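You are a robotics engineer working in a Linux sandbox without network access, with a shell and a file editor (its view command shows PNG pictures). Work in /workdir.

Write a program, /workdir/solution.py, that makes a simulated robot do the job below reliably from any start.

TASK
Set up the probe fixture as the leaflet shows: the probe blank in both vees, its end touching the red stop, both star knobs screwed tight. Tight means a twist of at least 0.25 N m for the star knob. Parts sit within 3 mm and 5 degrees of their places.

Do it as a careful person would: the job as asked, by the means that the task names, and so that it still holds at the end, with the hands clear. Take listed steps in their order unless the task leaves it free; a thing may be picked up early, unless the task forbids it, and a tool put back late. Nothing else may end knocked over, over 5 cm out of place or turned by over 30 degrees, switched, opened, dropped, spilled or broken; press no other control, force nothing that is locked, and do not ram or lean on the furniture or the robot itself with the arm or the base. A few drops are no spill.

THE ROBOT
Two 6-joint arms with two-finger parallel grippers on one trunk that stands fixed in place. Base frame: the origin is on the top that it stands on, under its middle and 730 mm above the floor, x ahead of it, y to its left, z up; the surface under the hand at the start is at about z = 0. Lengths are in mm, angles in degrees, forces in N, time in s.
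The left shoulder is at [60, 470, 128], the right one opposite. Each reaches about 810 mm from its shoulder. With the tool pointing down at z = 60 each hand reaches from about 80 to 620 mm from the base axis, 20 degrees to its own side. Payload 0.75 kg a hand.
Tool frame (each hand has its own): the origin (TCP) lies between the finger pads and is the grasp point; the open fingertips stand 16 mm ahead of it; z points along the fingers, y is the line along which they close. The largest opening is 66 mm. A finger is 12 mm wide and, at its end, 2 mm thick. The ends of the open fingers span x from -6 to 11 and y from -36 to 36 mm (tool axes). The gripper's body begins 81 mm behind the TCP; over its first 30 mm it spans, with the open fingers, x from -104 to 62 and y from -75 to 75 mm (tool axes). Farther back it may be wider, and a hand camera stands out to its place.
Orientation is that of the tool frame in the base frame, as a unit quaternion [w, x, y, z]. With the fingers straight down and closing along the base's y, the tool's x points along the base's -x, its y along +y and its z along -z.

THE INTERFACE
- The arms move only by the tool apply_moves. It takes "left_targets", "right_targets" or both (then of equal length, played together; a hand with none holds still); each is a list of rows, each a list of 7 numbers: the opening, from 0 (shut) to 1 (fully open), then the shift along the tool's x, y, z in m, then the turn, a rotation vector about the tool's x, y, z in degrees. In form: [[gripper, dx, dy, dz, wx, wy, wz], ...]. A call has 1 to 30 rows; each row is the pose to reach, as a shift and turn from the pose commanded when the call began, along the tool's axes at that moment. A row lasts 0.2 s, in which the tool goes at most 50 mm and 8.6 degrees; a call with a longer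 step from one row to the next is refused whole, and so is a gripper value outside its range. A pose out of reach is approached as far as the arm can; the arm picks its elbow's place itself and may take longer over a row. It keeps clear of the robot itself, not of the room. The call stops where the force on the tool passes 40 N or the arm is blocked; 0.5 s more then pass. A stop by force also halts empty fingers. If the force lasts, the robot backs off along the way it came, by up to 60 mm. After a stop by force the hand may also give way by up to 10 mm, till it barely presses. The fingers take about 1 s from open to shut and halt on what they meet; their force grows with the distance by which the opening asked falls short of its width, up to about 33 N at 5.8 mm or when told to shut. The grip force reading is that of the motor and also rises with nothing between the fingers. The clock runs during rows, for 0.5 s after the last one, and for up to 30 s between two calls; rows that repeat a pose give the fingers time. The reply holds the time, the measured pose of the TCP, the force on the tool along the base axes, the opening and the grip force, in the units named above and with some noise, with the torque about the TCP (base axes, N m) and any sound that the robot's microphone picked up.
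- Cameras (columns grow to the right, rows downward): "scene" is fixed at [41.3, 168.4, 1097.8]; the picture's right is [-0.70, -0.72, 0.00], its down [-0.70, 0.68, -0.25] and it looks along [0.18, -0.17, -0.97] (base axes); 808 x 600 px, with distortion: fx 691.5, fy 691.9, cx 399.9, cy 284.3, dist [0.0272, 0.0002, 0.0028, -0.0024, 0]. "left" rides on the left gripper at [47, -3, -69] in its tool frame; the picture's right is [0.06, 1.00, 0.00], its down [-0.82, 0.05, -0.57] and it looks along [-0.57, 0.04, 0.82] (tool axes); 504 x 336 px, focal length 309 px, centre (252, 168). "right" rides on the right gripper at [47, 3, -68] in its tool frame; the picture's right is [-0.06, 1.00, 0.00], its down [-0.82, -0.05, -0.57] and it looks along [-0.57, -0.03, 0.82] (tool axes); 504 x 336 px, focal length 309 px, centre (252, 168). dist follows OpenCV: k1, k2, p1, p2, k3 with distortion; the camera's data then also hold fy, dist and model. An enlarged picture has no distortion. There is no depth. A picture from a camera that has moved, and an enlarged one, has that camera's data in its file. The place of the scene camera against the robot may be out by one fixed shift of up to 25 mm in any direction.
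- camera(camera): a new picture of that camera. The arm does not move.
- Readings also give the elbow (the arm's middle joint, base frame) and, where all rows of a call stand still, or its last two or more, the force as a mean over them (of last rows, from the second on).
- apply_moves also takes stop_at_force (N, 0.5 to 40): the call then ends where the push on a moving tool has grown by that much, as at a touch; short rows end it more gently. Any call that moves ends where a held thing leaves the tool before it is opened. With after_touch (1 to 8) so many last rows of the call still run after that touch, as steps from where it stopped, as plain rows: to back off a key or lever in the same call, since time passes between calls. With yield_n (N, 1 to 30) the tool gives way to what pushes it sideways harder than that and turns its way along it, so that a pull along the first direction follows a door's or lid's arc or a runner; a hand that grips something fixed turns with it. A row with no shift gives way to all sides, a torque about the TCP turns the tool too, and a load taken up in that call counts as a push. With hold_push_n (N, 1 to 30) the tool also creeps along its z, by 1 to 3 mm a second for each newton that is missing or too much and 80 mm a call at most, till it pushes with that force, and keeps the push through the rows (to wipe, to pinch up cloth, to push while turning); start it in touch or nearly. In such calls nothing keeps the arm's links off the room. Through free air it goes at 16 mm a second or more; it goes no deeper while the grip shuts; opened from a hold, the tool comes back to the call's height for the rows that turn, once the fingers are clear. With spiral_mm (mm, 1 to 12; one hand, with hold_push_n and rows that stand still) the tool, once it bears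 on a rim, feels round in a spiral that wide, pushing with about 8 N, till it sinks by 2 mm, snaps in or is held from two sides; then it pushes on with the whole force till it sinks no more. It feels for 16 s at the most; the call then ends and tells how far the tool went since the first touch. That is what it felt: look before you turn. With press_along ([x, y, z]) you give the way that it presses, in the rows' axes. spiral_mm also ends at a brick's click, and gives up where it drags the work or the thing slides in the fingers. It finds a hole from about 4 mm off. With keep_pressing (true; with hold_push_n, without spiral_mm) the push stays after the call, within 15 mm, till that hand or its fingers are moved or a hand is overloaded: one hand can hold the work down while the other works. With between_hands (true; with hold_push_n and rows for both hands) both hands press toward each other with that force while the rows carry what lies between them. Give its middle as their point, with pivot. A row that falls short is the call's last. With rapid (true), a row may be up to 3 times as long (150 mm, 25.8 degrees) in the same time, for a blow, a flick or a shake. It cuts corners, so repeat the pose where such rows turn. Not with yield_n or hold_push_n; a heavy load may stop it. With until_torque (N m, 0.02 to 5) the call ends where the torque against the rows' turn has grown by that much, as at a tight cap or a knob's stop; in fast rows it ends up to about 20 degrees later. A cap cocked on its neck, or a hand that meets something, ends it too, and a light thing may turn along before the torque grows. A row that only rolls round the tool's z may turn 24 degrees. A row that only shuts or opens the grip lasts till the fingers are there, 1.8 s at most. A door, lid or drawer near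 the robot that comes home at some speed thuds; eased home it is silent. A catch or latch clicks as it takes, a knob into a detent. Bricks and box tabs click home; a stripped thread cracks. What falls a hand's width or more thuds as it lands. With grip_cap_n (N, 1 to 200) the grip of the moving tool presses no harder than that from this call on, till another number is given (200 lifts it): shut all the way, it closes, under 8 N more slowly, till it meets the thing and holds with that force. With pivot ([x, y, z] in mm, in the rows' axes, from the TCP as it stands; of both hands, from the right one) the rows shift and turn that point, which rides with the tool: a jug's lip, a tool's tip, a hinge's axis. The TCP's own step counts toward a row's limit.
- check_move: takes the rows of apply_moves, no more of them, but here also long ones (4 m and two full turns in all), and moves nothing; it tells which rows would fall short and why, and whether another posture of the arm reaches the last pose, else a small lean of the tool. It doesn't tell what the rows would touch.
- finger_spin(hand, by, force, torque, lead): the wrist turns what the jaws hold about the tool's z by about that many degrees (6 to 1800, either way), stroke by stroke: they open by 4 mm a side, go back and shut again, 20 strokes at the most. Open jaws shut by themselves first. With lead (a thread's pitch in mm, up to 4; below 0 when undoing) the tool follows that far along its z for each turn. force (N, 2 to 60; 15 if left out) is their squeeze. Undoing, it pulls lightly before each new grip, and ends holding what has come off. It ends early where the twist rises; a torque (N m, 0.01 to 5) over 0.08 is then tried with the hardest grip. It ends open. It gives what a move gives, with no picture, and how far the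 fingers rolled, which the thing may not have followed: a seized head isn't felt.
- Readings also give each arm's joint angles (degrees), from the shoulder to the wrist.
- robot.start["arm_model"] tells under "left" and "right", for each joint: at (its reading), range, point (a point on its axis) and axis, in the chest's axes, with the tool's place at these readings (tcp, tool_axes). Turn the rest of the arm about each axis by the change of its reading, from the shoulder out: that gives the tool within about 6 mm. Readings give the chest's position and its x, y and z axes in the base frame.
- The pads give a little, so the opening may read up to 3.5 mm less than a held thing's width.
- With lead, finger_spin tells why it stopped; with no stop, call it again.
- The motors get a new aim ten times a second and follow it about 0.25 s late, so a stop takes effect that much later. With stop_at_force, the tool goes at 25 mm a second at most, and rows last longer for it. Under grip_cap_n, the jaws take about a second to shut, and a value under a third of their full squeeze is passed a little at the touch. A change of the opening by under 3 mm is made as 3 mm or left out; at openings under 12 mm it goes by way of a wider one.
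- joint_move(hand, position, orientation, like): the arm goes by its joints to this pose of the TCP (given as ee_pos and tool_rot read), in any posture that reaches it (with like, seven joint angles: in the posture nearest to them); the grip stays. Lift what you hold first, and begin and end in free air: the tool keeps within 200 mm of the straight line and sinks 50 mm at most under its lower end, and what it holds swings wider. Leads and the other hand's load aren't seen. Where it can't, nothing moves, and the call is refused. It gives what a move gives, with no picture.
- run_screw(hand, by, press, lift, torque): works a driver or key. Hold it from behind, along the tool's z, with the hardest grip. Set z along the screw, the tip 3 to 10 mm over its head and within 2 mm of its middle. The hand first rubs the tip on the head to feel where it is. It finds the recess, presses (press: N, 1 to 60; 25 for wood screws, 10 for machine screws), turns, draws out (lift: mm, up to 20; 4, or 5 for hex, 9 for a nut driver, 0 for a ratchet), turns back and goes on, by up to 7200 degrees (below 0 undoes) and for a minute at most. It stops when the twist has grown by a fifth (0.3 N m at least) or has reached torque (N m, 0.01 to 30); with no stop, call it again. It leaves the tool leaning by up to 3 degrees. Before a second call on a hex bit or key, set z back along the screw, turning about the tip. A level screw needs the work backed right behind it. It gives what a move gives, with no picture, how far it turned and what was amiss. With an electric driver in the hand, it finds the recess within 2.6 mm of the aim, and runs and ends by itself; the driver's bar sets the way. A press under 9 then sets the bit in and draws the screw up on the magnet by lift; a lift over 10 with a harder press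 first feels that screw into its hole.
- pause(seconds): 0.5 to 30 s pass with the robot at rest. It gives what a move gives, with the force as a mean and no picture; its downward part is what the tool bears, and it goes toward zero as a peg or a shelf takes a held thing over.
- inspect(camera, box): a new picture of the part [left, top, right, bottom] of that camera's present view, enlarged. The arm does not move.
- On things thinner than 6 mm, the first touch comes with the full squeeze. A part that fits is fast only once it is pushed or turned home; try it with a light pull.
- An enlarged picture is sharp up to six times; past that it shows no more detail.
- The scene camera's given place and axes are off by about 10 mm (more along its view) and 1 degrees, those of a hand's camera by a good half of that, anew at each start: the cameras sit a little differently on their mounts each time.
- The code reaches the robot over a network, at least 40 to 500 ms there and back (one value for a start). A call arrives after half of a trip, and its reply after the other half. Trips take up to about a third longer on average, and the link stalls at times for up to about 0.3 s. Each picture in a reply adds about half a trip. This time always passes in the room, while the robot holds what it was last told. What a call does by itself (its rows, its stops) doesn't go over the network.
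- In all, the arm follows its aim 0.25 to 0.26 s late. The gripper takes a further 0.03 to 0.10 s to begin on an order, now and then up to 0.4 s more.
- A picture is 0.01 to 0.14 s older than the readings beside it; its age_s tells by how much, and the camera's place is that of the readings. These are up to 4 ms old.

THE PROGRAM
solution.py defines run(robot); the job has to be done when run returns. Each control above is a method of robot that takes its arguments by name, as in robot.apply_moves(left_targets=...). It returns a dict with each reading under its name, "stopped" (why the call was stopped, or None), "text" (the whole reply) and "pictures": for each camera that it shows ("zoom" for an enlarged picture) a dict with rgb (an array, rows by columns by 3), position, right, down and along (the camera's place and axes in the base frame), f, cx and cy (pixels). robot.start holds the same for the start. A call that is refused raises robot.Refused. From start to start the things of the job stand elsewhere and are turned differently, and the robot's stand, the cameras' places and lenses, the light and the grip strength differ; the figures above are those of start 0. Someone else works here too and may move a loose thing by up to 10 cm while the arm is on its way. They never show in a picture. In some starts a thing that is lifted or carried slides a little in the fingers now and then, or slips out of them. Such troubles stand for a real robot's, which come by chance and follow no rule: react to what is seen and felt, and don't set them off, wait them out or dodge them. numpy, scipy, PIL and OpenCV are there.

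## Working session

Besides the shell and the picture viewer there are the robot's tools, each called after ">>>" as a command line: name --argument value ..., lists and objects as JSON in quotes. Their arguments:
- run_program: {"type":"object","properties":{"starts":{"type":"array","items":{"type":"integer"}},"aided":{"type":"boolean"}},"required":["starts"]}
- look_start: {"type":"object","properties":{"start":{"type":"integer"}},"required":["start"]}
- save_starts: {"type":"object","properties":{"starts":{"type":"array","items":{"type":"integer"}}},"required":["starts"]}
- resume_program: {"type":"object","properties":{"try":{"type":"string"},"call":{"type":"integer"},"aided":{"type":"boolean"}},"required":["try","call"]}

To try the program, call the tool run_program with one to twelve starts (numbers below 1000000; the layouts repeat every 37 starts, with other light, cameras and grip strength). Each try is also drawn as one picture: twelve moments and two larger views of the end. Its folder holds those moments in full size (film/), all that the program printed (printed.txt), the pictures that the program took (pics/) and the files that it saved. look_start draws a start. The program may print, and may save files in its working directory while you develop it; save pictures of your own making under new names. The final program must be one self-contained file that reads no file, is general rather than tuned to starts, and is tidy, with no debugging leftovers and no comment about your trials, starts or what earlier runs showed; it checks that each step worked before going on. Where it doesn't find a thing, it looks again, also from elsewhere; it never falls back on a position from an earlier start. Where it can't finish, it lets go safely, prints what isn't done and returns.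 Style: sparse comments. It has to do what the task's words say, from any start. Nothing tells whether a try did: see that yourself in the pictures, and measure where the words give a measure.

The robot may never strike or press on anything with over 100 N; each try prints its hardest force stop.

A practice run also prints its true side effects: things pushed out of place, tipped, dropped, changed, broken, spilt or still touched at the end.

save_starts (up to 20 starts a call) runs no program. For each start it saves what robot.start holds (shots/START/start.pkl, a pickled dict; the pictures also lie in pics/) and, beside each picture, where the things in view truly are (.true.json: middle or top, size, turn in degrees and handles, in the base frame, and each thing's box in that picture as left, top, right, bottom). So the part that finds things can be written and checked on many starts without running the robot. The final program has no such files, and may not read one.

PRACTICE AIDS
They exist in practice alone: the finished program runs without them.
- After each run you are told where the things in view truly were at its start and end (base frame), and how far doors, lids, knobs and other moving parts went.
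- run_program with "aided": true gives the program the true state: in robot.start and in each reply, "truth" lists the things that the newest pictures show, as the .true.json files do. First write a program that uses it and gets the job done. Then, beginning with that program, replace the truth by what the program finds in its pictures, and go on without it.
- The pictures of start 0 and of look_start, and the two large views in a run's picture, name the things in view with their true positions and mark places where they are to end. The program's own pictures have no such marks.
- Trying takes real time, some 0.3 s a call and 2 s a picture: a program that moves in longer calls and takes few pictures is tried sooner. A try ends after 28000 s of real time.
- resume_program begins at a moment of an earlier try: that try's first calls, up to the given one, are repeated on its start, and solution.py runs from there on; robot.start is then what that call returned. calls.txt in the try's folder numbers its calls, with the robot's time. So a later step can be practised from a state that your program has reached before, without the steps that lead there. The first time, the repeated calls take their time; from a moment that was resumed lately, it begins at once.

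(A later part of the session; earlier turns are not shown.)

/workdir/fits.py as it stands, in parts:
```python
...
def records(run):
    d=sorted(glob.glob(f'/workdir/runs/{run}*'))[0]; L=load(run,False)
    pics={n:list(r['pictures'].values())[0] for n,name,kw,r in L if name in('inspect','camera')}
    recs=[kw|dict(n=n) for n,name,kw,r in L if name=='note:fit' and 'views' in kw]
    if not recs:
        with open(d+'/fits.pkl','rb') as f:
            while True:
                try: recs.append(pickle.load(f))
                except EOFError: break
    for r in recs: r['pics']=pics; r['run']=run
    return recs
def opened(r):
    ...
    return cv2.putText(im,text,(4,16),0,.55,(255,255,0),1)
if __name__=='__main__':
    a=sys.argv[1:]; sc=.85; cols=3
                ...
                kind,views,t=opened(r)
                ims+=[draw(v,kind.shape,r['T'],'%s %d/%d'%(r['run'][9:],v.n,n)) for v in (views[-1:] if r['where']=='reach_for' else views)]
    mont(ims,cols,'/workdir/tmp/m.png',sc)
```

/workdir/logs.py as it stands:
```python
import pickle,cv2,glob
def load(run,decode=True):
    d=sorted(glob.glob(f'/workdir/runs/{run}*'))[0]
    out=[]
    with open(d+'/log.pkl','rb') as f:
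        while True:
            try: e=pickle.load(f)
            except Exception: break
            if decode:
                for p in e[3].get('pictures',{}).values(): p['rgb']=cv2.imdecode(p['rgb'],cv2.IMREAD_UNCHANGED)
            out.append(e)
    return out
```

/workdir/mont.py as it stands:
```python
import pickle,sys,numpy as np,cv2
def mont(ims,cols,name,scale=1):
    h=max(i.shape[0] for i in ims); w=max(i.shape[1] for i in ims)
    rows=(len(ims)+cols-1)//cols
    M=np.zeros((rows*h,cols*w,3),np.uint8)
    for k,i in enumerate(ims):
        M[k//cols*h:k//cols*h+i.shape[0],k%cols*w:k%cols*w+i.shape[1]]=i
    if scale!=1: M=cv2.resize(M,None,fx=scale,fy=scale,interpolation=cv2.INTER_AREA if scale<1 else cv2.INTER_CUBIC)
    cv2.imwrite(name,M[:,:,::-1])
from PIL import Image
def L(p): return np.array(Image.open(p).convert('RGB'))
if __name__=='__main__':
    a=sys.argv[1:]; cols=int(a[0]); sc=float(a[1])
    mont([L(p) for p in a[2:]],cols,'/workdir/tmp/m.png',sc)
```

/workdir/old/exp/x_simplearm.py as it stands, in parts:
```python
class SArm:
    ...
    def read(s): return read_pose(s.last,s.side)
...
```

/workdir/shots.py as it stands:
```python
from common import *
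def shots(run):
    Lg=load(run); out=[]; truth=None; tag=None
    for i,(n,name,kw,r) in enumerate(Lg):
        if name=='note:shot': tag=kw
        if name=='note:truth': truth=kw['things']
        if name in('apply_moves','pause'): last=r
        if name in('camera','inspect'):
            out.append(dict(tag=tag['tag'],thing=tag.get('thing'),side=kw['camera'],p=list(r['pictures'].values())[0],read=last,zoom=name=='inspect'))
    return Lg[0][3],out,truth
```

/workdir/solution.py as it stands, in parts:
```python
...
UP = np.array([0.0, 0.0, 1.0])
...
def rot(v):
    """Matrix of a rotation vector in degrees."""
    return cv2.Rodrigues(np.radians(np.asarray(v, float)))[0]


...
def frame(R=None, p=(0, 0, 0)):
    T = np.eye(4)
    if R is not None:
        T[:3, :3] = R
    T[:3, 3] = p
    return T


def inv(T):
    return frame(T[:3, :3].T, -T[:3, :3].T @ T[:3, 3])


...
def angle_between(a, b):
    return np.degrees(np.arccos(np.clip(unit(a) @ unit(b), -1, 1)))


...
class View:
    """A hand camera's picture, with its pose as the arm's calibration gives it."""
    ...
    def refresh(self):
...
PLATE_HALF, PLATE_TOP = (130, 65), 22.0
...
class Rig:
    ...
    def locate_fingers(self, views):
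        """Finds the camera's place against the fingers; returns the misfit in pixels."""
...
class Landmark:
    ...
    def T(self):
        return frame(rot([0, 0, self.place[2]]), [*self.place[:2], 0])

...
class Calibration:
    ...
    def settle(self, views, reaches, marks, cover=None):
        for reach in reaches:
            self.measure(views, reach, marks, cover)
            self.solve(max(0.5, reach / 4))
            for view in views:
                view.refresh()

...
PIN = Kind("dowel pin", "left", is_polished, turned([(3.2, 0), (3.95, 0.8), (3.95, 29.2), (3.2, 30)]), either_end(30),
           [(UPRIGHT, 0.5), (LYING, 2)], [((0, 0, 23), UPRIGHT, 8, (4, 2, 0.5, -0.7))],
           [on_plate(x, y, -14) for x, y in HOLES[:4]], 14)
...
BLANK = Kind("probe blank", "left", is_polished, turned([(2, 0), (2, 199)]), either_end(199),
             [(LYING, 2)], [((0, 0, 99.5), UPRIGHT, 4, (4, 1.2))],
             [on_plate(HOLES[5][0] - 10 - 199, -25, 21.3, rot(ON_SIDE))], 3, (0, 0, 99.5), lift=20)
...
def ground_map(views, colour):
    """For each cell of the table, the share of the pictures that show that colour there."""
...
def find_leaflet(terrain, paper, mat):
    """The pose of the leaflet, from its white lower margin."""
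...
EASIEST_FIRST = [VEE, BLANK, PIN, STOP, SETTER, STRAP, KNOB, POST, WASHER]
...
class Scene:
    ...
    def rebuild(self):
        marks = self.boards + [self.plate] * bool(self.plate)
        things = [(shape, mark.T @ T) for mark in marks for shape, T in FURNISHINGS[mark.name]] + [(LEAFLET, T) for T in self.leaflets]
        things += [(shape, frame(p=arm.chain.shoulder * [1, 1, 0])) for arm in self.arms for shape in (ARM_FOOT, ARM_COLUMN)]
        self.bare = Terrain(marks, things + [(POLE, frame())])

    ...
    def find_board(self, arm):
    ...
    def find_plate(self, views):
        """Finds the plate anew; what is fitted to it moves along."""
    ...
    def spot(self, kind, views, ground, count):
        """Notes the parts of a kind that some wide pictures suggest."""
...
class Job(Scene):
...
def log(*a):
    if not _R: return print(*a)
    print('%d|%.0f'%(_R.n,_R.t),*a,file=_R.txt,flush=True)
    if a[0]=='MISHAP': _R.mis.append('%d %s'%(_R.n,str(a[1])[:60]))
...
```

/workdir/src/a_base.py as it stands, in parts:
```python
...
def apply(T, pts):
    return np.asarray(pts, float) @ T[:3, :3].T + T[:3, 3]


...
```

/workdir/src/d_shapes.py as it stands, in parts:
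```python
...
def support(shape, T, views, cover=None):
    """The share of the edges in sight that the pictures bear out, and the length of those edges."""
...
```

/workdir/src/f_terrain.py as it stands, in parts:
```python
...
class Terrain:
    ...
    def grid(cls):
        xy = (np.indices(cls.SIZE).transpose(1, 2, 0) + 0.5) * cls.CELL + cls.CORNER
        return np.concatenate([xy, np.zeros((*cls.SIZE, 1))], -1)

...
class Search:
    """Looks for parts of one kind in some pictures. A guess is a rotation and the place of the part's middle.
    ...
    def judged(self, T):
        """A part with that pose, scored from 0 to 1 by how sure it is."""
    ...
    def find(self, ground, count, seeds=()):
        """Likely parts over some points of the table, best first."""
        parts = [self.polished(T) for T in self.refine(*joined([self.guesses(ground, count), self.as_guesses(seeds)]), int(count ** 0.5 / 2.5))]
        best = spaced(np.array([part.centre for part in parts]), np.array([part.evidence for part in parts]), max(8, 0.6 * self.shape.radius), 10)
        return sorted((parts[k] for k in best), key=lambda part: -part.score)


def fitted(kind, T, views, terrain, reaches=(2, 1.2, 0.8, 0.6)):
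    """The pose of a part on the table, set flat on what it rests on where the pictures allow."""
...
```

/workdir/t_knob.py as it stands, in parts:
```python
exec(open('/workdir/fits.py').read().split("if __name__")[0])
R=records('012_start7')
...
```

```bash
cd /workdir && export OMP_NUM_THREADS=1 && cat > t_all.py <<'E'
exec(open('/workdir/fits.py').read().split("if __name__")[0])
res={}
for run in sys.argv[1:]:
  for r in records(run):
    k,views,t=opened(r)
    if r['where']=='examine':
        t0=time.time(); s=Search(k,views,t); X=t.grid(); c=apply(r['T'],k.shape.centre); ground=X[np.linalg.norm((X-c)[...,:2],axis=-1)<16]
        f=max(s.find(ground,4000),key=lambda p:p.evidence); f=s.judged(fitted(k,f.T,views,t))
        res.setdefault((k.name,'exa'),[]).append('%.2f'%f.score+('!%d:%.0f'%(r['n'],np.linalg.norm(f.centre-c)) if np.linalg.norm(f.centre-c)>1.5 else ''))
    else:
        res.setdefault((k.name,r['where'][:3]),[]).append('%.2f'%support(k.shape,r['T'],views[-1:] if r['where']=='reach_for' else views,None if r['where']=='gauge' else t.hides)[0])
for k in sorted(res): print(*k,' '.join(x[1:] for x in res[k]))
E
python t_all.py 012_start7 012_start18 & 
python - <<'E'
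from shots import *
import collections
st,sh,truth=shots('007_start16')
print(collections.Counter((s['tag'],s['side'],s['zoom']) for s in sh)); print([s['thing'] for s in sh if s['thing']][:2]); print(len(truth))
E
wait; cat common.py | head -20
```

```text
Counter({('close', 'right', False): 16, ('close', 'right', True): 16, ('close', 'left', False): 12, ('close', 'left', True): 12, ('survey', 'left', False): 11, ('survey', 'right', False): 11, ('finger', 'left', False): 6, ('finger', 'right', False): 6, ('plate', 'left', False): 5, ('plate', 'right', False): 5, ('finger', 'left', True): 3, ('finger', 'right', True): 3})
[{'name': 'dowel pin', 'centre': [289.0, 309.0, 24.0], 'size': [8.0, 8.0, 30.0], 'yaw': 113.0, 'tilt': 0, 'foot_top_z': [9.0, 39.0]}, {'name': 'dowel pin', 'centre': [289.0, 309.0, 24.0], 'size': [8.0, 8.0, 30.0], 'yaw': 113.0, 'tilt': 0, 'foot_top_z': [9.0, 39.0]}]
16
dowel pin exa .65 .79 .64 .81 .77 .75 .55 .84!192:6 .80
dowel pin gau .76 .70 .73 .70 .61 .69 .72 .73 .73 .68 .79 .55 .55 .57 .67 .76 .71 .64
dowel pin mea .82 .79 .83 .82 .82 .78 .74 .81
dowel pin rea .57 .63 .68 .74 .62 .60 .63 .65 .50 .52 .80 .77 .62 .54 .71 .63
end stop exa .77 .79
end stop gau .80 .82 .82 .82 .82
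end stop mea .86 .88
end stop rea .76 .77 .83 .86
heel post exa .73 .71 .69 .73
heel post gau .58 .54 .88 .88 .58 .58 .72 .73
heel post mea .74 .82 .85 .67
heel post rea .68 .57 .88 .83 .69 .69 .72 .74
height setter exa .82 .78
height setter gau .82 .82 .83 .85 .84 .84 .82
height setter mea .82 .85
height setter rea .81 .80 .80 .81
probe blank exa .61!421:2 .65!423:3 .49 .46!491:2
probe blank gap .70 .67
probe blank gau .72 .77 .64 .52
probe blank mea .63 .51
probe blank rea .48 .47 .51 .45
star knob exa .62!712:2 .67 .62!744:3 .64!746:2 .72 .68 .63 .73 .55!785:2 .71!788:3 .77!794:6 .71!796:2 .84 .83
star knob gau .66 .54 .58 .67 .61 .25 .31 .30 .29 .27 .38 .37
star knob mea .84 .84 .90 .70 .90
star knob rea .67 .69 .48 .55 .21 .26 .85 .82 .73 .78 .69 .65 .88 .88
strap clamp exa .79 .80 .77 .81 .78 .79 .79 .74 .79 .77 .85 .86 .82 .73 .76 .78 .75 .76 .79 .84 .84 .85 .83
strap clamp gau .88 .88 .86 .82 .84 .86 .81 .82 .83 .80 .81 .86 .84 .85 .85 .87 .85
strap clamp mea .86 .82 .90
strap clamp rea .89 .87 .79 .82 .81 .83 .73 .64 .87 .83 .87 .87 .86 .83 .80 .79
vee block exa .86 .90 .86 .70 .77 .83
vee block gau .87 .76 .77 .73 .82 .84 .82 .90 .80 .78 .75
vee block mea .78 .83 .81 .88
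vee block rea .88 .86 .87 .84 .77 .80 .82 .79 .77 .76 .74 .76
washer exa .67 .66 .72
washer gau .74 .74 .76 .86
washer mea .73 .81
washer rea .67 .69 .76 .67 .67 .68
exec(open('/workdir/src/a_base.py').read())
from logs import load
from mont import mont,L
import pickle,json
np.set_printoptions(suppress=True,linewidth=200,precision=2)
def camT(p):
    R=np.array([p['right'],p['down'],p['along']]).T; u,_,v=np.linalg.svd(R); return frame(u@v,p['position'])
def proj(p,T,X):
    c=apply(inv(T),X); return np.stack([p['f']*c[...,0]/c[...,2]+p['cx'],p['f']*c[...,1]/c[...,2]+p['cy']],-1)
def ortho(p,T,P,w,h,z,s):
    gx,gy=np.meshgrid(np.arange(-w,w,s),np.arange(h,-h,-s))
    X=apply(P,np.stack([gx,gy,np.full_like(gx,z)],-1)); c=apply(inv(T),X)
    x,y=c[...,0]/c[...,2],c[...,1]/c[...,2]
    if 'dist' in p:
        k1,k2,p1,p2,k3=p['dist']; r2=x*x+y*y; m=1+k1*r2+k2*r2*r2
        x,y=x*m+2*p1*x*y+p2*(r2+2*x*x),y*m+p1*(r2+2*y*y)+2*p2*x*y
    return cv2.remap(p['rgb'],(p['f']*x+p['cx']).astype('f4'),(p.get('fy',p['f'])*y+p['cy']).astype('f4'),cv2.INTER_CUBIC)
```

```bash
cd /workdir && export OMP_NUM_THREADS=1 && cat > det2.py <<'E'
"""survey + close-up detection on the 007 dataset"""
import sys,types,pickle
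from shots import shots
from mont import mont
exec(open('/workdir/solution.py').read())
exec(open('/workdir/fits.py').read().split("def draw")[1].split("if __name__")[0].join(['def draw','']))
TR=pickle.load(open('/workdir/tmp/truth37.pkl','rb'))
def scene_for(st):
    start,sh,truth=shots('007_start%d'%st if st>4 or st==0 else '007_start%d'%st)
    S=Job(types.SimpleNamespace(start=start)); arms={a.side:a for a in S.arms}
    def V(s):
        v=View(arms[s['side']].rig,s['p'],s['read'][s['side']+'_width']); v.raw=s['p']['rgb']; return v
    sweeps={}
    for side,arm in arms.items():
        views=[V(s) for s in sh if s['side']==side and s['tag'] in('survey','plate')]
        S.sweep=lambda a,sc=0:views
        sweeps[side]=S.find_board(arm)
    views=sweeps['left']+sweeps['right']; assert S.find_plate(views)
    S.calibration.settle(views,(3,2),S.boards+[S.plate]); S.mat=ground_map(views,is_mat)
    S.leaflets=[find_leaflet(S.bare,ground_map(views,is_paper),S.mat)]; S.rebuild()
    for side,arm in arms.items():
        f=[V(s) for s in sh if s['side']==side and s['tag']=='finger']; log('fingers',arm.rig.locate_fingers(f[:5]))
    for v in views: v.refresh()
    G=S.plate.T@inv(frame(rot([0,0,TR[st][0]['yaw']]),[*TR[st][0]['centre'][:2],0]))
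    return S,sweeps,sh,V,G
def tg(st,G,part):
    d=[(np.linalg.norm(apply(G,t['centre'])-part.centre),t['tilt']) for t in TR[st] if part.kind.name.split()[-1] in t['name']]
    return min(d or [(999,0)])
if __name__=='__main__':
  for st in map(int,sys.argv[1:]):
    msgs=[]; log=lambda *a: msgs.append(a)
    S,sweeps,sh,V,G=scene_for(st); t0=time.process_time()
    out='%d %s'%(st,' '.join('%.2f'%m[-1] for m in msgs))
    X=S.bare.grid()
    for kind in EASIEST_FIRST:
        half=(X[...,1]*(1 if kind.side=='left' else -1)>30)&(S.mat<0.85)&(S.bare.floor<PLATE_TOP)
        S.spot(kind,sweeps[kind.side],X[half],len(kind.seats))
        out+=' | '+kind.name.split()[-1]+''.join(' %d'%(100*p.score)+('' if tg(st,G,p)[0]<6 else '?')+('' if p.T[2,2]>.99 or kind is BLANK or kind is PIN and p.T[2,2]<-.99 else '@%d'%angle_between(p.T[:3,2],UP)) for p in S.parts if p.kind is kind)
    print(out,'%.0fs'%(time.process_time()-t0),flush=True)
E
sed -i "s#glob.glob(f'/workdir/runs/{run}\*'))\[0\]#glob.glob(f'/workdir/runs/{run}*'),key=len)[0]#" logs.py fits.py
python det2.py 0 1 4 9 11 14 > tmp/d1.txt 2>&1 & python det2.py 16 20 28 32 34 36 > tmp/d2.txt 2>&1; wait; cat tmp/d1.txt tmp/d2.txt
```

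```text
0 0.92 0.96 0.97 0.16 0.14 | block 66 55 | blank 51 | pin 66 66? 66? 44@90 36?@55 33?@90 | stop 59@89 21?@161 18?@165 | setter 68 | clamp 71 71 | knob 67 61 | post 60 60 18?@50 16?@52 | washer 78 76 53s
1 0.88 0.90 0.95 0.12 0.14 | block 69@13 60@167 21?@98 | blank 58 | pin 67 66 62 50? 37?@90 35?@98 | stop 55?@179 30?@10 27@179 | setter 66 | clamp 72 68 | knob 69@179 65? | post 61 59 18?@24 | washer 79 73 32?@11 23? 50s
4 0.89 0.90 0.98 0.13 0.12 | block 71@15 71 32?@90 | blank 56 | pin 79 70? 69 51? 28?@77 24?@75 | stop 58@179 24?@102 | setter 59 | clamp 76 70 | knob 68 63 | post 69 66 22?@54 19?@34 | washer 75 74 18?@11 49s
9 0.90 0.89 0.94 0.18 0.14 | block 53 53 | blank 51 | pin 62 53 48@10 37 | stop 57 | setter 35 | clamp 69 66 | knob 58? 58?@51 | post 59@124 52 25? 23? | washer 77 75 15?@9 46s
11 0.88 0.83 0.97 0.14 0.15 | block 74 68 | blank 54 | pin 71 68 62 56 36?@90 34?@89 | stop 65@89 | setter 71 | clamp 87 75@169 | knob 75? 74? | post 72 67@89 30?@90 28?@90 | washer 71 69 26? 49s
14 0.91 0.91 0.97 0.13 0.17 | block 67 66 29? | blank 63 31? | pin 64 60 58 40?@90 26?@59 25?@90 | stop 51@179 20?@90 | setter 65 | clamp 62 62 | knob 58? 56 | post 51 36@89 24?@19 17?@29 | washer 75 74 47s
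16 0.98 0.79 0.97 0.15 0.11 | block 72 66 24?@89 | blank 60 | pin 66 63 45 39?@89 33?@90 32?@90 | stop 59 | setter 77@179 | clamp 85@9 80 | knob 80? 75? | post 66@90 65@89 26?@45 22?@19 | washer 78 78 56s
20 0.97 0.86 0.97 0.15 0.13 | block 73 66 41?@179 | blank 49 | pin 67 64? 60? 48@89 40?@89 33?@53 | stop 64 | setter 74 30?@14 | clamp 78@8 76 | knob 70@45 55 28?@102 | post 65 60 24?@28 19?@33 | washer 76 76 49s
28 0.91 0.86 0.97 0.18 0.14 | block 76 74 | blank 50 | pin 75? 64? 63 39? 30?@69 23?@52 | stop 60 | setter 64 21?@77 | clamp 80 78@8 | knob 65 58@89 | post 65 64 22?@20 20?@13 | washer 74 73 48s
32 0.91 0.91 0.98 0.19 0.24 | block 77 74 21?@78 | blank 54 | pin 76 70 62 37?@90 34? 33?@90 | stop 55 | setter 68@179 | clamp 76 54 | knob 54? 51? | post 52 52 24?@48 20?@54 | washer 71 67 25? 44s
34 0.92 0.73 0.96 0.12 0.11 | block 68 58@164 26?@174 22?@85 | blank 50 | pin 70 69 65 47 36?@71 31?@90 | stop 64 | setter 67@90 | clamp 83 51@176 | knob 77? 71? | post 77 64 41?@89 38?@83 | washer 77 73 49s
36 0.92 0.88 0.91 0.12 0.26 | block 76 46@133 24?@89 | blank 61 | pin 76 73 70 70 40?@80 36?@89 | stop 43 | setter 61 22?@157 16?@120 | clamp 81 75 | knob 57?@53 43?@45 | post 48 44 20?@26 | washer 71 68 25?@40 44s
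```

```bash
cd /workdir && ls && wc -l src/*.py && cat src/a_base.py src/b_sight.py
```

```text
an_move.py
an_move2.py
an_move3.py
build.py
cal1.py
common.py
det0.py
det1.py
det2.py
dims.py
dims2.py
ed.py
fits.py
logs.py
mont.py
old
pics
plot.py
replay_old.py
runs
shots
shots.py
show.py
solution.py
src
start0
t1.py
t_all.py
t_knob.py
t_knob2.py
tmp
  133 src/a_base.py
  208 src/b_sight.py
  258 src/c_calib.py
  159 src/d_shapes.py
   36 src/dev.py
  108 src/e_parts.py
  236 src/f_terrain.py
  123 src/g_arm.py
  178 src/h_motion.py
  225 src/i_scene.py
  309 src/j_job.py
 1973 total
import contextlib
import copy
import functools
import time  #D

import cv2
import numpy as np
from scipy import ndimage
from scipy.optimize import least_squares
from scipy.spatial.transform import Rotation

UP = np.array([0.0, 0.0, 1.0])


def unit(v):
    v = np.asarray(v, float)
    return v / np.linalg.norm(v)


def rot(v):
    """Matrix of a rotation vector in degrees."""
    return cv2.Rodrigues(np.radians(np.asarray(v, float)))[0]


def rotvec(R):
    return Rotation.from_matrix(R).as_rotvec(degrees=True)


def frame(R=None, p=(0, 0, 0)):
    T = np.eye(4)
    if R is not None:
        T[:3, :3] = R
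    T[:3, 3] = p
    return T


def inv(T):
    return frame(T[:3, :3].T, -T[:3, :3].T @ T[:3, 3])


def nudged(T, d, about):
    """A pose turned about a point by d[:3] and shifted by d[3:]."""
    R = rot(d[:3])
    return frame(R, about - R @ about + d[3:]) @ T


def apply(T, pts):
    return np.asarray(pts, float) @ T[:3, :3].T + T[:3, 3]


def shifted(T, d):
    T = np.array(T)
    T[..., :3, 3] += d
    return T


def heading(deg):
    return np.array([np.cos(np.radians(deg)), np.sin(np.radians(deg)), 0.0])


def azimuth(v):
    return np.degrees(np.arctan2(v[1], v[0]))


def wrap(a):
    return (a + 180) % 360 - 180


def angle_between(a, b):
    return np.degrees(np.arccos(np.clip(unit(a) @ unit(b), -1, 1)))


def tool_axes(yaw, lean=0.0):
    """Fingers down with the camera looking toward yaw; lean swings the fingertips that way."""
    return rot([0, 0, yaw]) @ rot([0, 180 - lean, 0])


class Chain:
    """Kinematics of one arm: waist, shoulder, elbow, forearm roll, wrist pitch, wrist roll."""

    def __init__(self, model, chest):
        keep = [0, 1, 3, 4, 5, 6]
        pts = np.array(model["point"])[keep]
        self.shoulder = pts[1] + chest
        self.upper = np.linalg.norm(pts[2] - pts[1])
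        self.fore = np.linalg.norm(pts[4] - pts[2])
        self.hand = np.linalg.norm(np.array(model["tcp"]) - pts[4])
        self.range = np.array(model["range"])[keep]
        d, out = pts[2] - pts[1], heading(azimuth(pts[4] - pts[1]))
        self.crook = np.degrees(np.arctan2(d @ out, d[2])) - model["at"][1]

    def links(self, q):
        """Joint origins, joint axes and the tool frame."""
        Rw = rot([0, 0, q[0]])
        side = Rw[:, 1]
        elbow = self.shoulder + Rw @ rot([0, q[1] + self.crook, 0]) @ UP * self.upper
        Rf = Rw @ rot([0, q[1] + q[2], 0])
        wrist = elbow + Rf[:, 2] * self.fore
        Rr = Rf @ rot([0, 0, q[3]])
        Rt = Rr @ rot([0, q[4], 0]) @ rot([0, 0, q[5]])
        origins = np.array([self.shoulder, self.shoulder, elbow, wrist, wrist, wrist])
        axes = np.array([UP, side, side, Rf[:, 2], Rr[:, 1], Rt[:, 2]])
        return origins, axes, frame(Rt, wrist + Rt[:, 2] * self.hand)

    def forward(self, q):
        return self.links(q)[2]

    def inverse(self, T):
        """Elbow-up joint angles of one pose or many; out of reach the arm is stretched."""
        w = T[..., :3, 3] - T[..., :3, 2] * self.hand - self.shoulder
        c = np.clip(((w * w).sum(-1) - self.upper ** 2 - self.fore ** 2) / (2 * self.upper * self.fore), -1, 1)
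        waist, bend = np.arctan2(w[..., 1], w[..., 0]), np.arccos(c)
        lean = np.arctan2(np.hypot(w[..., 0], w[..., 1]), w[..., 2]) - np.arctan2(self.fore * np.sin(bend), self.upper + self.fore * c)
        cw, sw, cp, sp = np.cos(waist), np.sin(waist), np.cos(lean + bend), np.sin(lean + bend)
        M = np.stack([cp * cw, cp * sw, -sp, -sw, cw, 0 * cw, sp * cw, sp * sw, cp], -1).reshape(*np.shape(c), 3, 3) @ T[..., :3, :3]
        q = np.stack([waist, lean, bend, np.arctan2(M[..., 1, 2], M[..., 0, 2]), np.arccos(np.clip(M[..., 2, 2], -1, 1)),
                      np.arctan2(M[..., 2, 1], -M[..., 2, 0])], -1)
        return np.degrees(q) + [0, -self.crook, self.crook, 0, 0, 0]

    def margin(self, q):
        """Degrees to the nearest joint limit or singular posture."""
        limits = np.minimum(q - self.range[:, 0], self.range[:, 1] - q).min(-1)
        return np.minimum.reduce([limits, q[..., 2] - self.crook - 14, q[..., 4] - 12, 100 - np.abs(q[..., 3])])

    def overhang(self, q):
        """How far the upper arm swings out sideways behind the shoulder."""
        back = -self.upper * np.sin(np.radians(q[..., 1]))
        return -back * np.sin(np.radians(q[..., 0])) * np.sign(self.shoulder[1])


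def read_pose(reply, side):
    w, x, y, z = reply[side + "_tool_rot"]
    return frame(Rotation.from_quat([x, y, z, w]).as_matrix(), reply[side + "_ee_pos"])


LIGHT = np.log(np.arange(256, dtype=np.float32) + 6)
LENS, GRAIN, CANNY = 309.0, 1.5, 35
FINGER_EDGES = [((16.4, 19.5, -24), (8.5, 1.7, 15.5), 3), ((8.4, 1.2, 16), (8.4, 0.3, 16), 0.5),
                ((7.7, 0, 16), (-0.9, 0, 16), 1.5), ((-1.6, 0, 15.5), (-17.8, 4.5, -29), 3)]
FINGER_SHADE = [(x, y, z) for x0, x1, y0, y1, z in ((-2, 9, -0.4, 2, 16.5), (-11.5, 14.3, 2.1, 14, -10), (-22, 20.5, 5, 28, -40), (-36, 38, 6, 64, -62))
                for x in (x0, x1) for y in (y0, y1)]


def ramp(x, lo, hi):
    return np.clip((x - lo) / (hi - lo), 0, 1)


def tones(rgb):
    """Log brightness, redness and blueness."""
    c = LIGHT[rgb]
    return np.stack([c.mean(-1), c[..., 0] - c[..., 1], c[..., 2] - c[..., 1]], -1)


def remap(image, uv, how=cv2.INTER_LINEAR, outside=None):
    flat = np.asarray(uv, np.float32).reshape(-1, 2)
    grid = np.concatenate([flat, np.zeros((-len(flat) % 512 or 512, 2), np.float32)]).reshape(-1, 512, 2)
    border = cv2.BORDER_REPLICATE if outside is None else cv2.BORDER_CONSTANT
    out = cv2.remap(image, grid, None, how, borderMode=border, borderValue=outside or 0)
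    return out.reshape(-1, *image.shape[2:])[:len(flat)].reshape(np.shape(uv)[:-1] + image.shape[2:])


def contrast(d):
    """Size of colour differences, with hue weighted over brightness."""
    return np.sqrt(d.mean(-1) ** 2 + 4 * (d[..., 0] - d[..., 1]) ** 2 + 2 * (d[..., 2] - d[..., 1]) ** 2)


def lens_frame(picture):
    axes = np.array([picture["right"], picture["down"], picture["along"]]).T
    return frame(Rotation.from_matrix(axes).as_matrix(), picture["position"])


class View:
    """A hand camera's picture, with its pose as the arm's calibration gives it."""

    def __init__(self, rig, picture, width):
        self.rig, self.width = rig, width
        self.rgb = cv2.GaussianBlur(np.ascontiguousarray(picture["rgb"][..., :3]), (3, 3), 0.6)
        self.f, self.centre = picture["f"], np.array([picture["cx"], picture["cy"]]) - 0.5
        self.q = rig.chain.inverse(lens_frame(picture) @ inv(rig.given_mount))
        self.gaps = self.plain = None
        rows = self.rgb[:self.rgb.shape[0] // 6 * 6].reshape(-1, 6, *self.rgb.shape[1:])[:, :3].mean(1)
        self.grain = np.median(contrast(rows[:, 2::3] - rows[:, :-2:3]))
        self.n = _R and _R.n  #D
        self.refresh()

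    def refresh(self):
        self.set_pose(self.rig.camera_pose(self.q))
        self.hidden = np.zeros(self.rgb.shape[:2], np.uint8)
        for side in (-1, 1):
            c = apply(inv(self.rig.mount), finger_points(FINGER_SHADE, self.width, side))
            uv = c[:, :2] / np.maximum(c[:, 2:], 3) * self.f + self.centre
            for piece in (uv[:12], uv[8:]):
                cv2.fillConvexPoly(self.hidden, cv2.convexHull(np.round(piece).astype(np.int32)), 1)

    def set_pose(self, T):
        self.T, self.eye = T, T[:3, 3]

    def project(self, X):
        c = (X - self.eye) @ self.T[:3, :3]
        return c[..., :2] / np.maximum(c[..., 2:], 1) * self.f + self.centre

    def rays(self, uv):
        xy = (np.asarray(uv, float) - self.centre) / self.f
        return np.concatenate([xy, np.ones_like(xy[..., :1])], -1) @ self.T[:3, :3].T

    def scale(self, point):
        """Pixels to the millimetre at a point."""
        return self.f / max((point - self.eye) @ self.T[:3, 2], 1)

    def clear(self, uv):
        return remap(self.hidden, uv, cv2.INTER_NEAREST, 1) == 0

    def tones(self, uv):
        return tones(remap(self.rgb, uv)) - self.rig.mat

    def normals(self, X, tangent):
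        """Image points, and image normals that point to the tangent's right as the camera sees it."""
        uv = self.project(X)
        d = self.project(X + 0.1 * tangent) - uv
        d /= np.linalg.norm(d, axis=-1, keepdims=True) + 1e-9
        return uv, np.stack([-d[..., 1], d[..., 0]], -1)

    def slopes(self, X, normal, about):
        """How far each point moves along its image normal for a turn (degrees) about a point and for a shift."""
        c = (X - self.eye) @ self.T[:3, :3]
        g = np.column_stack([normal, -(normal * c[:, :2]).sum(1) / c[:, 2]]) * (self.f / c[:, 2:]) @ self.T[:3, :3].T
        return np.hstack([np.radians(np.cross(X - about, g)), g])

    def edge_gaps(self):
        """For eight directions of the normal, each pixel's distance to such an edge, in eighths of a pixel."""
        if self.gaps is None:
            c = np.log(self.rgb.astype(np.float32) + 20)
            t = np.stack([c.mean(-1), 2 * (c[..., 0] - c[..., 1]), 1.4 * (c[..., 2] - c[..., 1])], -1)
            gx, gy = (cv2.Sobel(t, cv2.CV_32F, *d, scale=0.25) for d in ((1, 0), (0, 1)))
            xx, yy, xy = (gx * gx).sum(-1), (gy * gy).sum(-1), (gx * gy).sum(-1)
            size, way = np.sqrt(np.hypot(xx - yy, 2 * xy)), np.arctan2(2 * xy, xx - yy) / 2
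            size = 1000 * np.maximum(size - GRAIN * self.grain * np.exp(-t[..., 0]), 0)
            edge = cv2.Canny((size * np.cos(way)).astype(np.int16), (size * np.sin(way)).astype(np.int16), CANNY, 2 * CANNY, L2gradient=True) > 0
            edge &= self.hidden == 0
            along = [edge & (np.cos(2 * way - k * np.pi / 4) > 0.68) for k in range(8)]
            self.gaps = np.array([np.minimum(8 * cv2.distanceTransform(np.uint8(~e), cv2.DIST_L2, 3), 255) for e in along], np.uint8)
        return self.gaps

    def profiles(self, uv, normal, offsets):
        line = uv[:, None] + normal[:, None] * offsets[:, None]
        along = np.stack([normal[:, 1], -normal[:, 0]], -1)[:, None]
        rgb = remap(self.rgb, np.stack([line - 1.3 * along, line, line + 1.3 * along])).astype(np.float32).mean(0)
        return rgb, self.clear(line)

    def find_edges(self, uv, normal, reach, rise=None, masked=True):
        """Offset along the normal and strength of the best edge; rise weights the change of tones if its sense is known."""
        step = max(0.5, reach / 12)
        k = max(1, round(1 / step))
        n = int(reach / step) + k + 1
        offsets = np.arange(-n, n + 1) * step
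        rgb, clear = self.profiles(uv, normal, offsets)
        if not masked:
            clear = np.ones_like(clear)
        d = rgb[:, 2 * k:] - rgb[:, :-2 * k]
        d *= np.maximum(1 - GRAIN * self.grain / (contrast(d) + 1e-6), 0)[..., None] / (ndimage.uniform_filter1d(rgb, 6 * k + 1, 1)[:, k:-k] + 14)
        e = contrast(d)
        if rise is not None:
            signed = (np.stack([d.mean(-1), d[..., 0] - d[..., 1], d[..., 2] - d[..., 1]], -1) * rise[:, None]).sum(-1)
            e = np.where(np.abs(rise).sum(1)[:, None] > 0, np.maximum(signed, 0), e)
        offsets = offsets[k:-k]
        a, b, c = e[:, :-2], e[:, 1:-1], e[:, 2:]
        peaks = (b >= a) & (b > c) & clear[:, :-2 * k - 2] & clear[:, 2 * k + 2:]
        j = (peaks * np.sqrt(np.minimum(b, 0.6)) * np.exp(-(offsets[1:-1] / reach) ** 2)).argmax(1)
        i = np.arange(len(j))
        a, b, c = a[i, j], b[i, j], c[i, j]
        found = peaks[i, j]
        return offsets[j + 1] + found * step / 2 * (a - c) / np.minimum(a - 2 * b + c, -1e-6), b * found


def is_mat(t):
    return ramp(t[..., 1], 0.16, 0.07) * ramp(t[..., 2], 0.32, 0.2)


def is_wood(t):
    return ramp(t[..., 1], 0.22, 0.34) * ramp(t[..., 1], 1.0, 0.8) * ramp(t[..., 2], -0.06, -0.18)


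def is_grey(t):
    return ramp(t[..., 1], 0.07, 0.16) * ramp(t[..., 1], 0.6, 0.45) * ramp(t[..., 2], -0.18, -0.06) * ramp(t[..., 2], 0.5, 0.35)


def is_steel(t):
    return ramp(t[..., 1], 0.06, 0.12) * ramp(t[..., 1], 0.42, 0.3) * ramp(t[..., 2], -0.12, -0.02) * ramp(t[..., 2], 0.38, 0.28) * ramp(t[..., 0], 3.7, 4.2)


def is_polished(t):
    return is_steel(t) * (0.3 + 0.7 * ramp(t[..., 0], 4.25, 4.8))


def is_black(t):
    return np.maximum(ramp(t[..., 0], 4.1, 3.6), is_steel(t) * ramp(t[..., 0], 5.0, 4.5)) * ramp(t[..., 1], 0.8, 0.6)


def is_red(t):
    return ramp(t[..., 1], 0.55, 0.85)


def is_brass(t):
    return ramp(t[..., 2] + t[..., 1] / 2, -0.14, -0.3) * ramp(t[..., 0], 3.5, 4.0)


def is_blue(t):
    return ramp(t[..., 2] - t[..., 1], 0.12, 0.3)


def is_paper(t):
    return ramp(t[..., 0], 4.7, 5.0) * is_grey(t)


def segment(a, b, spacing):
    a, b = np.asarray(a, float), np.asarray(b, float)
    n = max(2, round(np.linalg.norm(b - a) / spacing))
    return a + (b - a) * ((np.arange(n) + 0.5) / n)[:, None], np.tile(unit(b - a), (n, 1))


def circle(centre, radius, n):
    a = (np.arange(n) + 0.5) * 2 * np.pi / n
    out = np.column_stack([np.cos(a), np.sin(a), np.zeros(n)])
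    return centre + radius * out, np.cross(UP, out)


def joined(pieces):
    return tuple(np.concatenate(column) for column in zip(*pieces))


def finger_points(points, width, side):
    return (np.asarray(points, float) + [0, width / 2, 0]) * [1, side, 1]


def finger_outline(width):
    pieces = []
    for side in (-1, 1):
        for a, b, spacing in FINGER_EDGES:
            X, t = segment(*finger_points([a, b], width, side), spacing)
            pieces.append((X, t * side))
    return joined(pieces)
```

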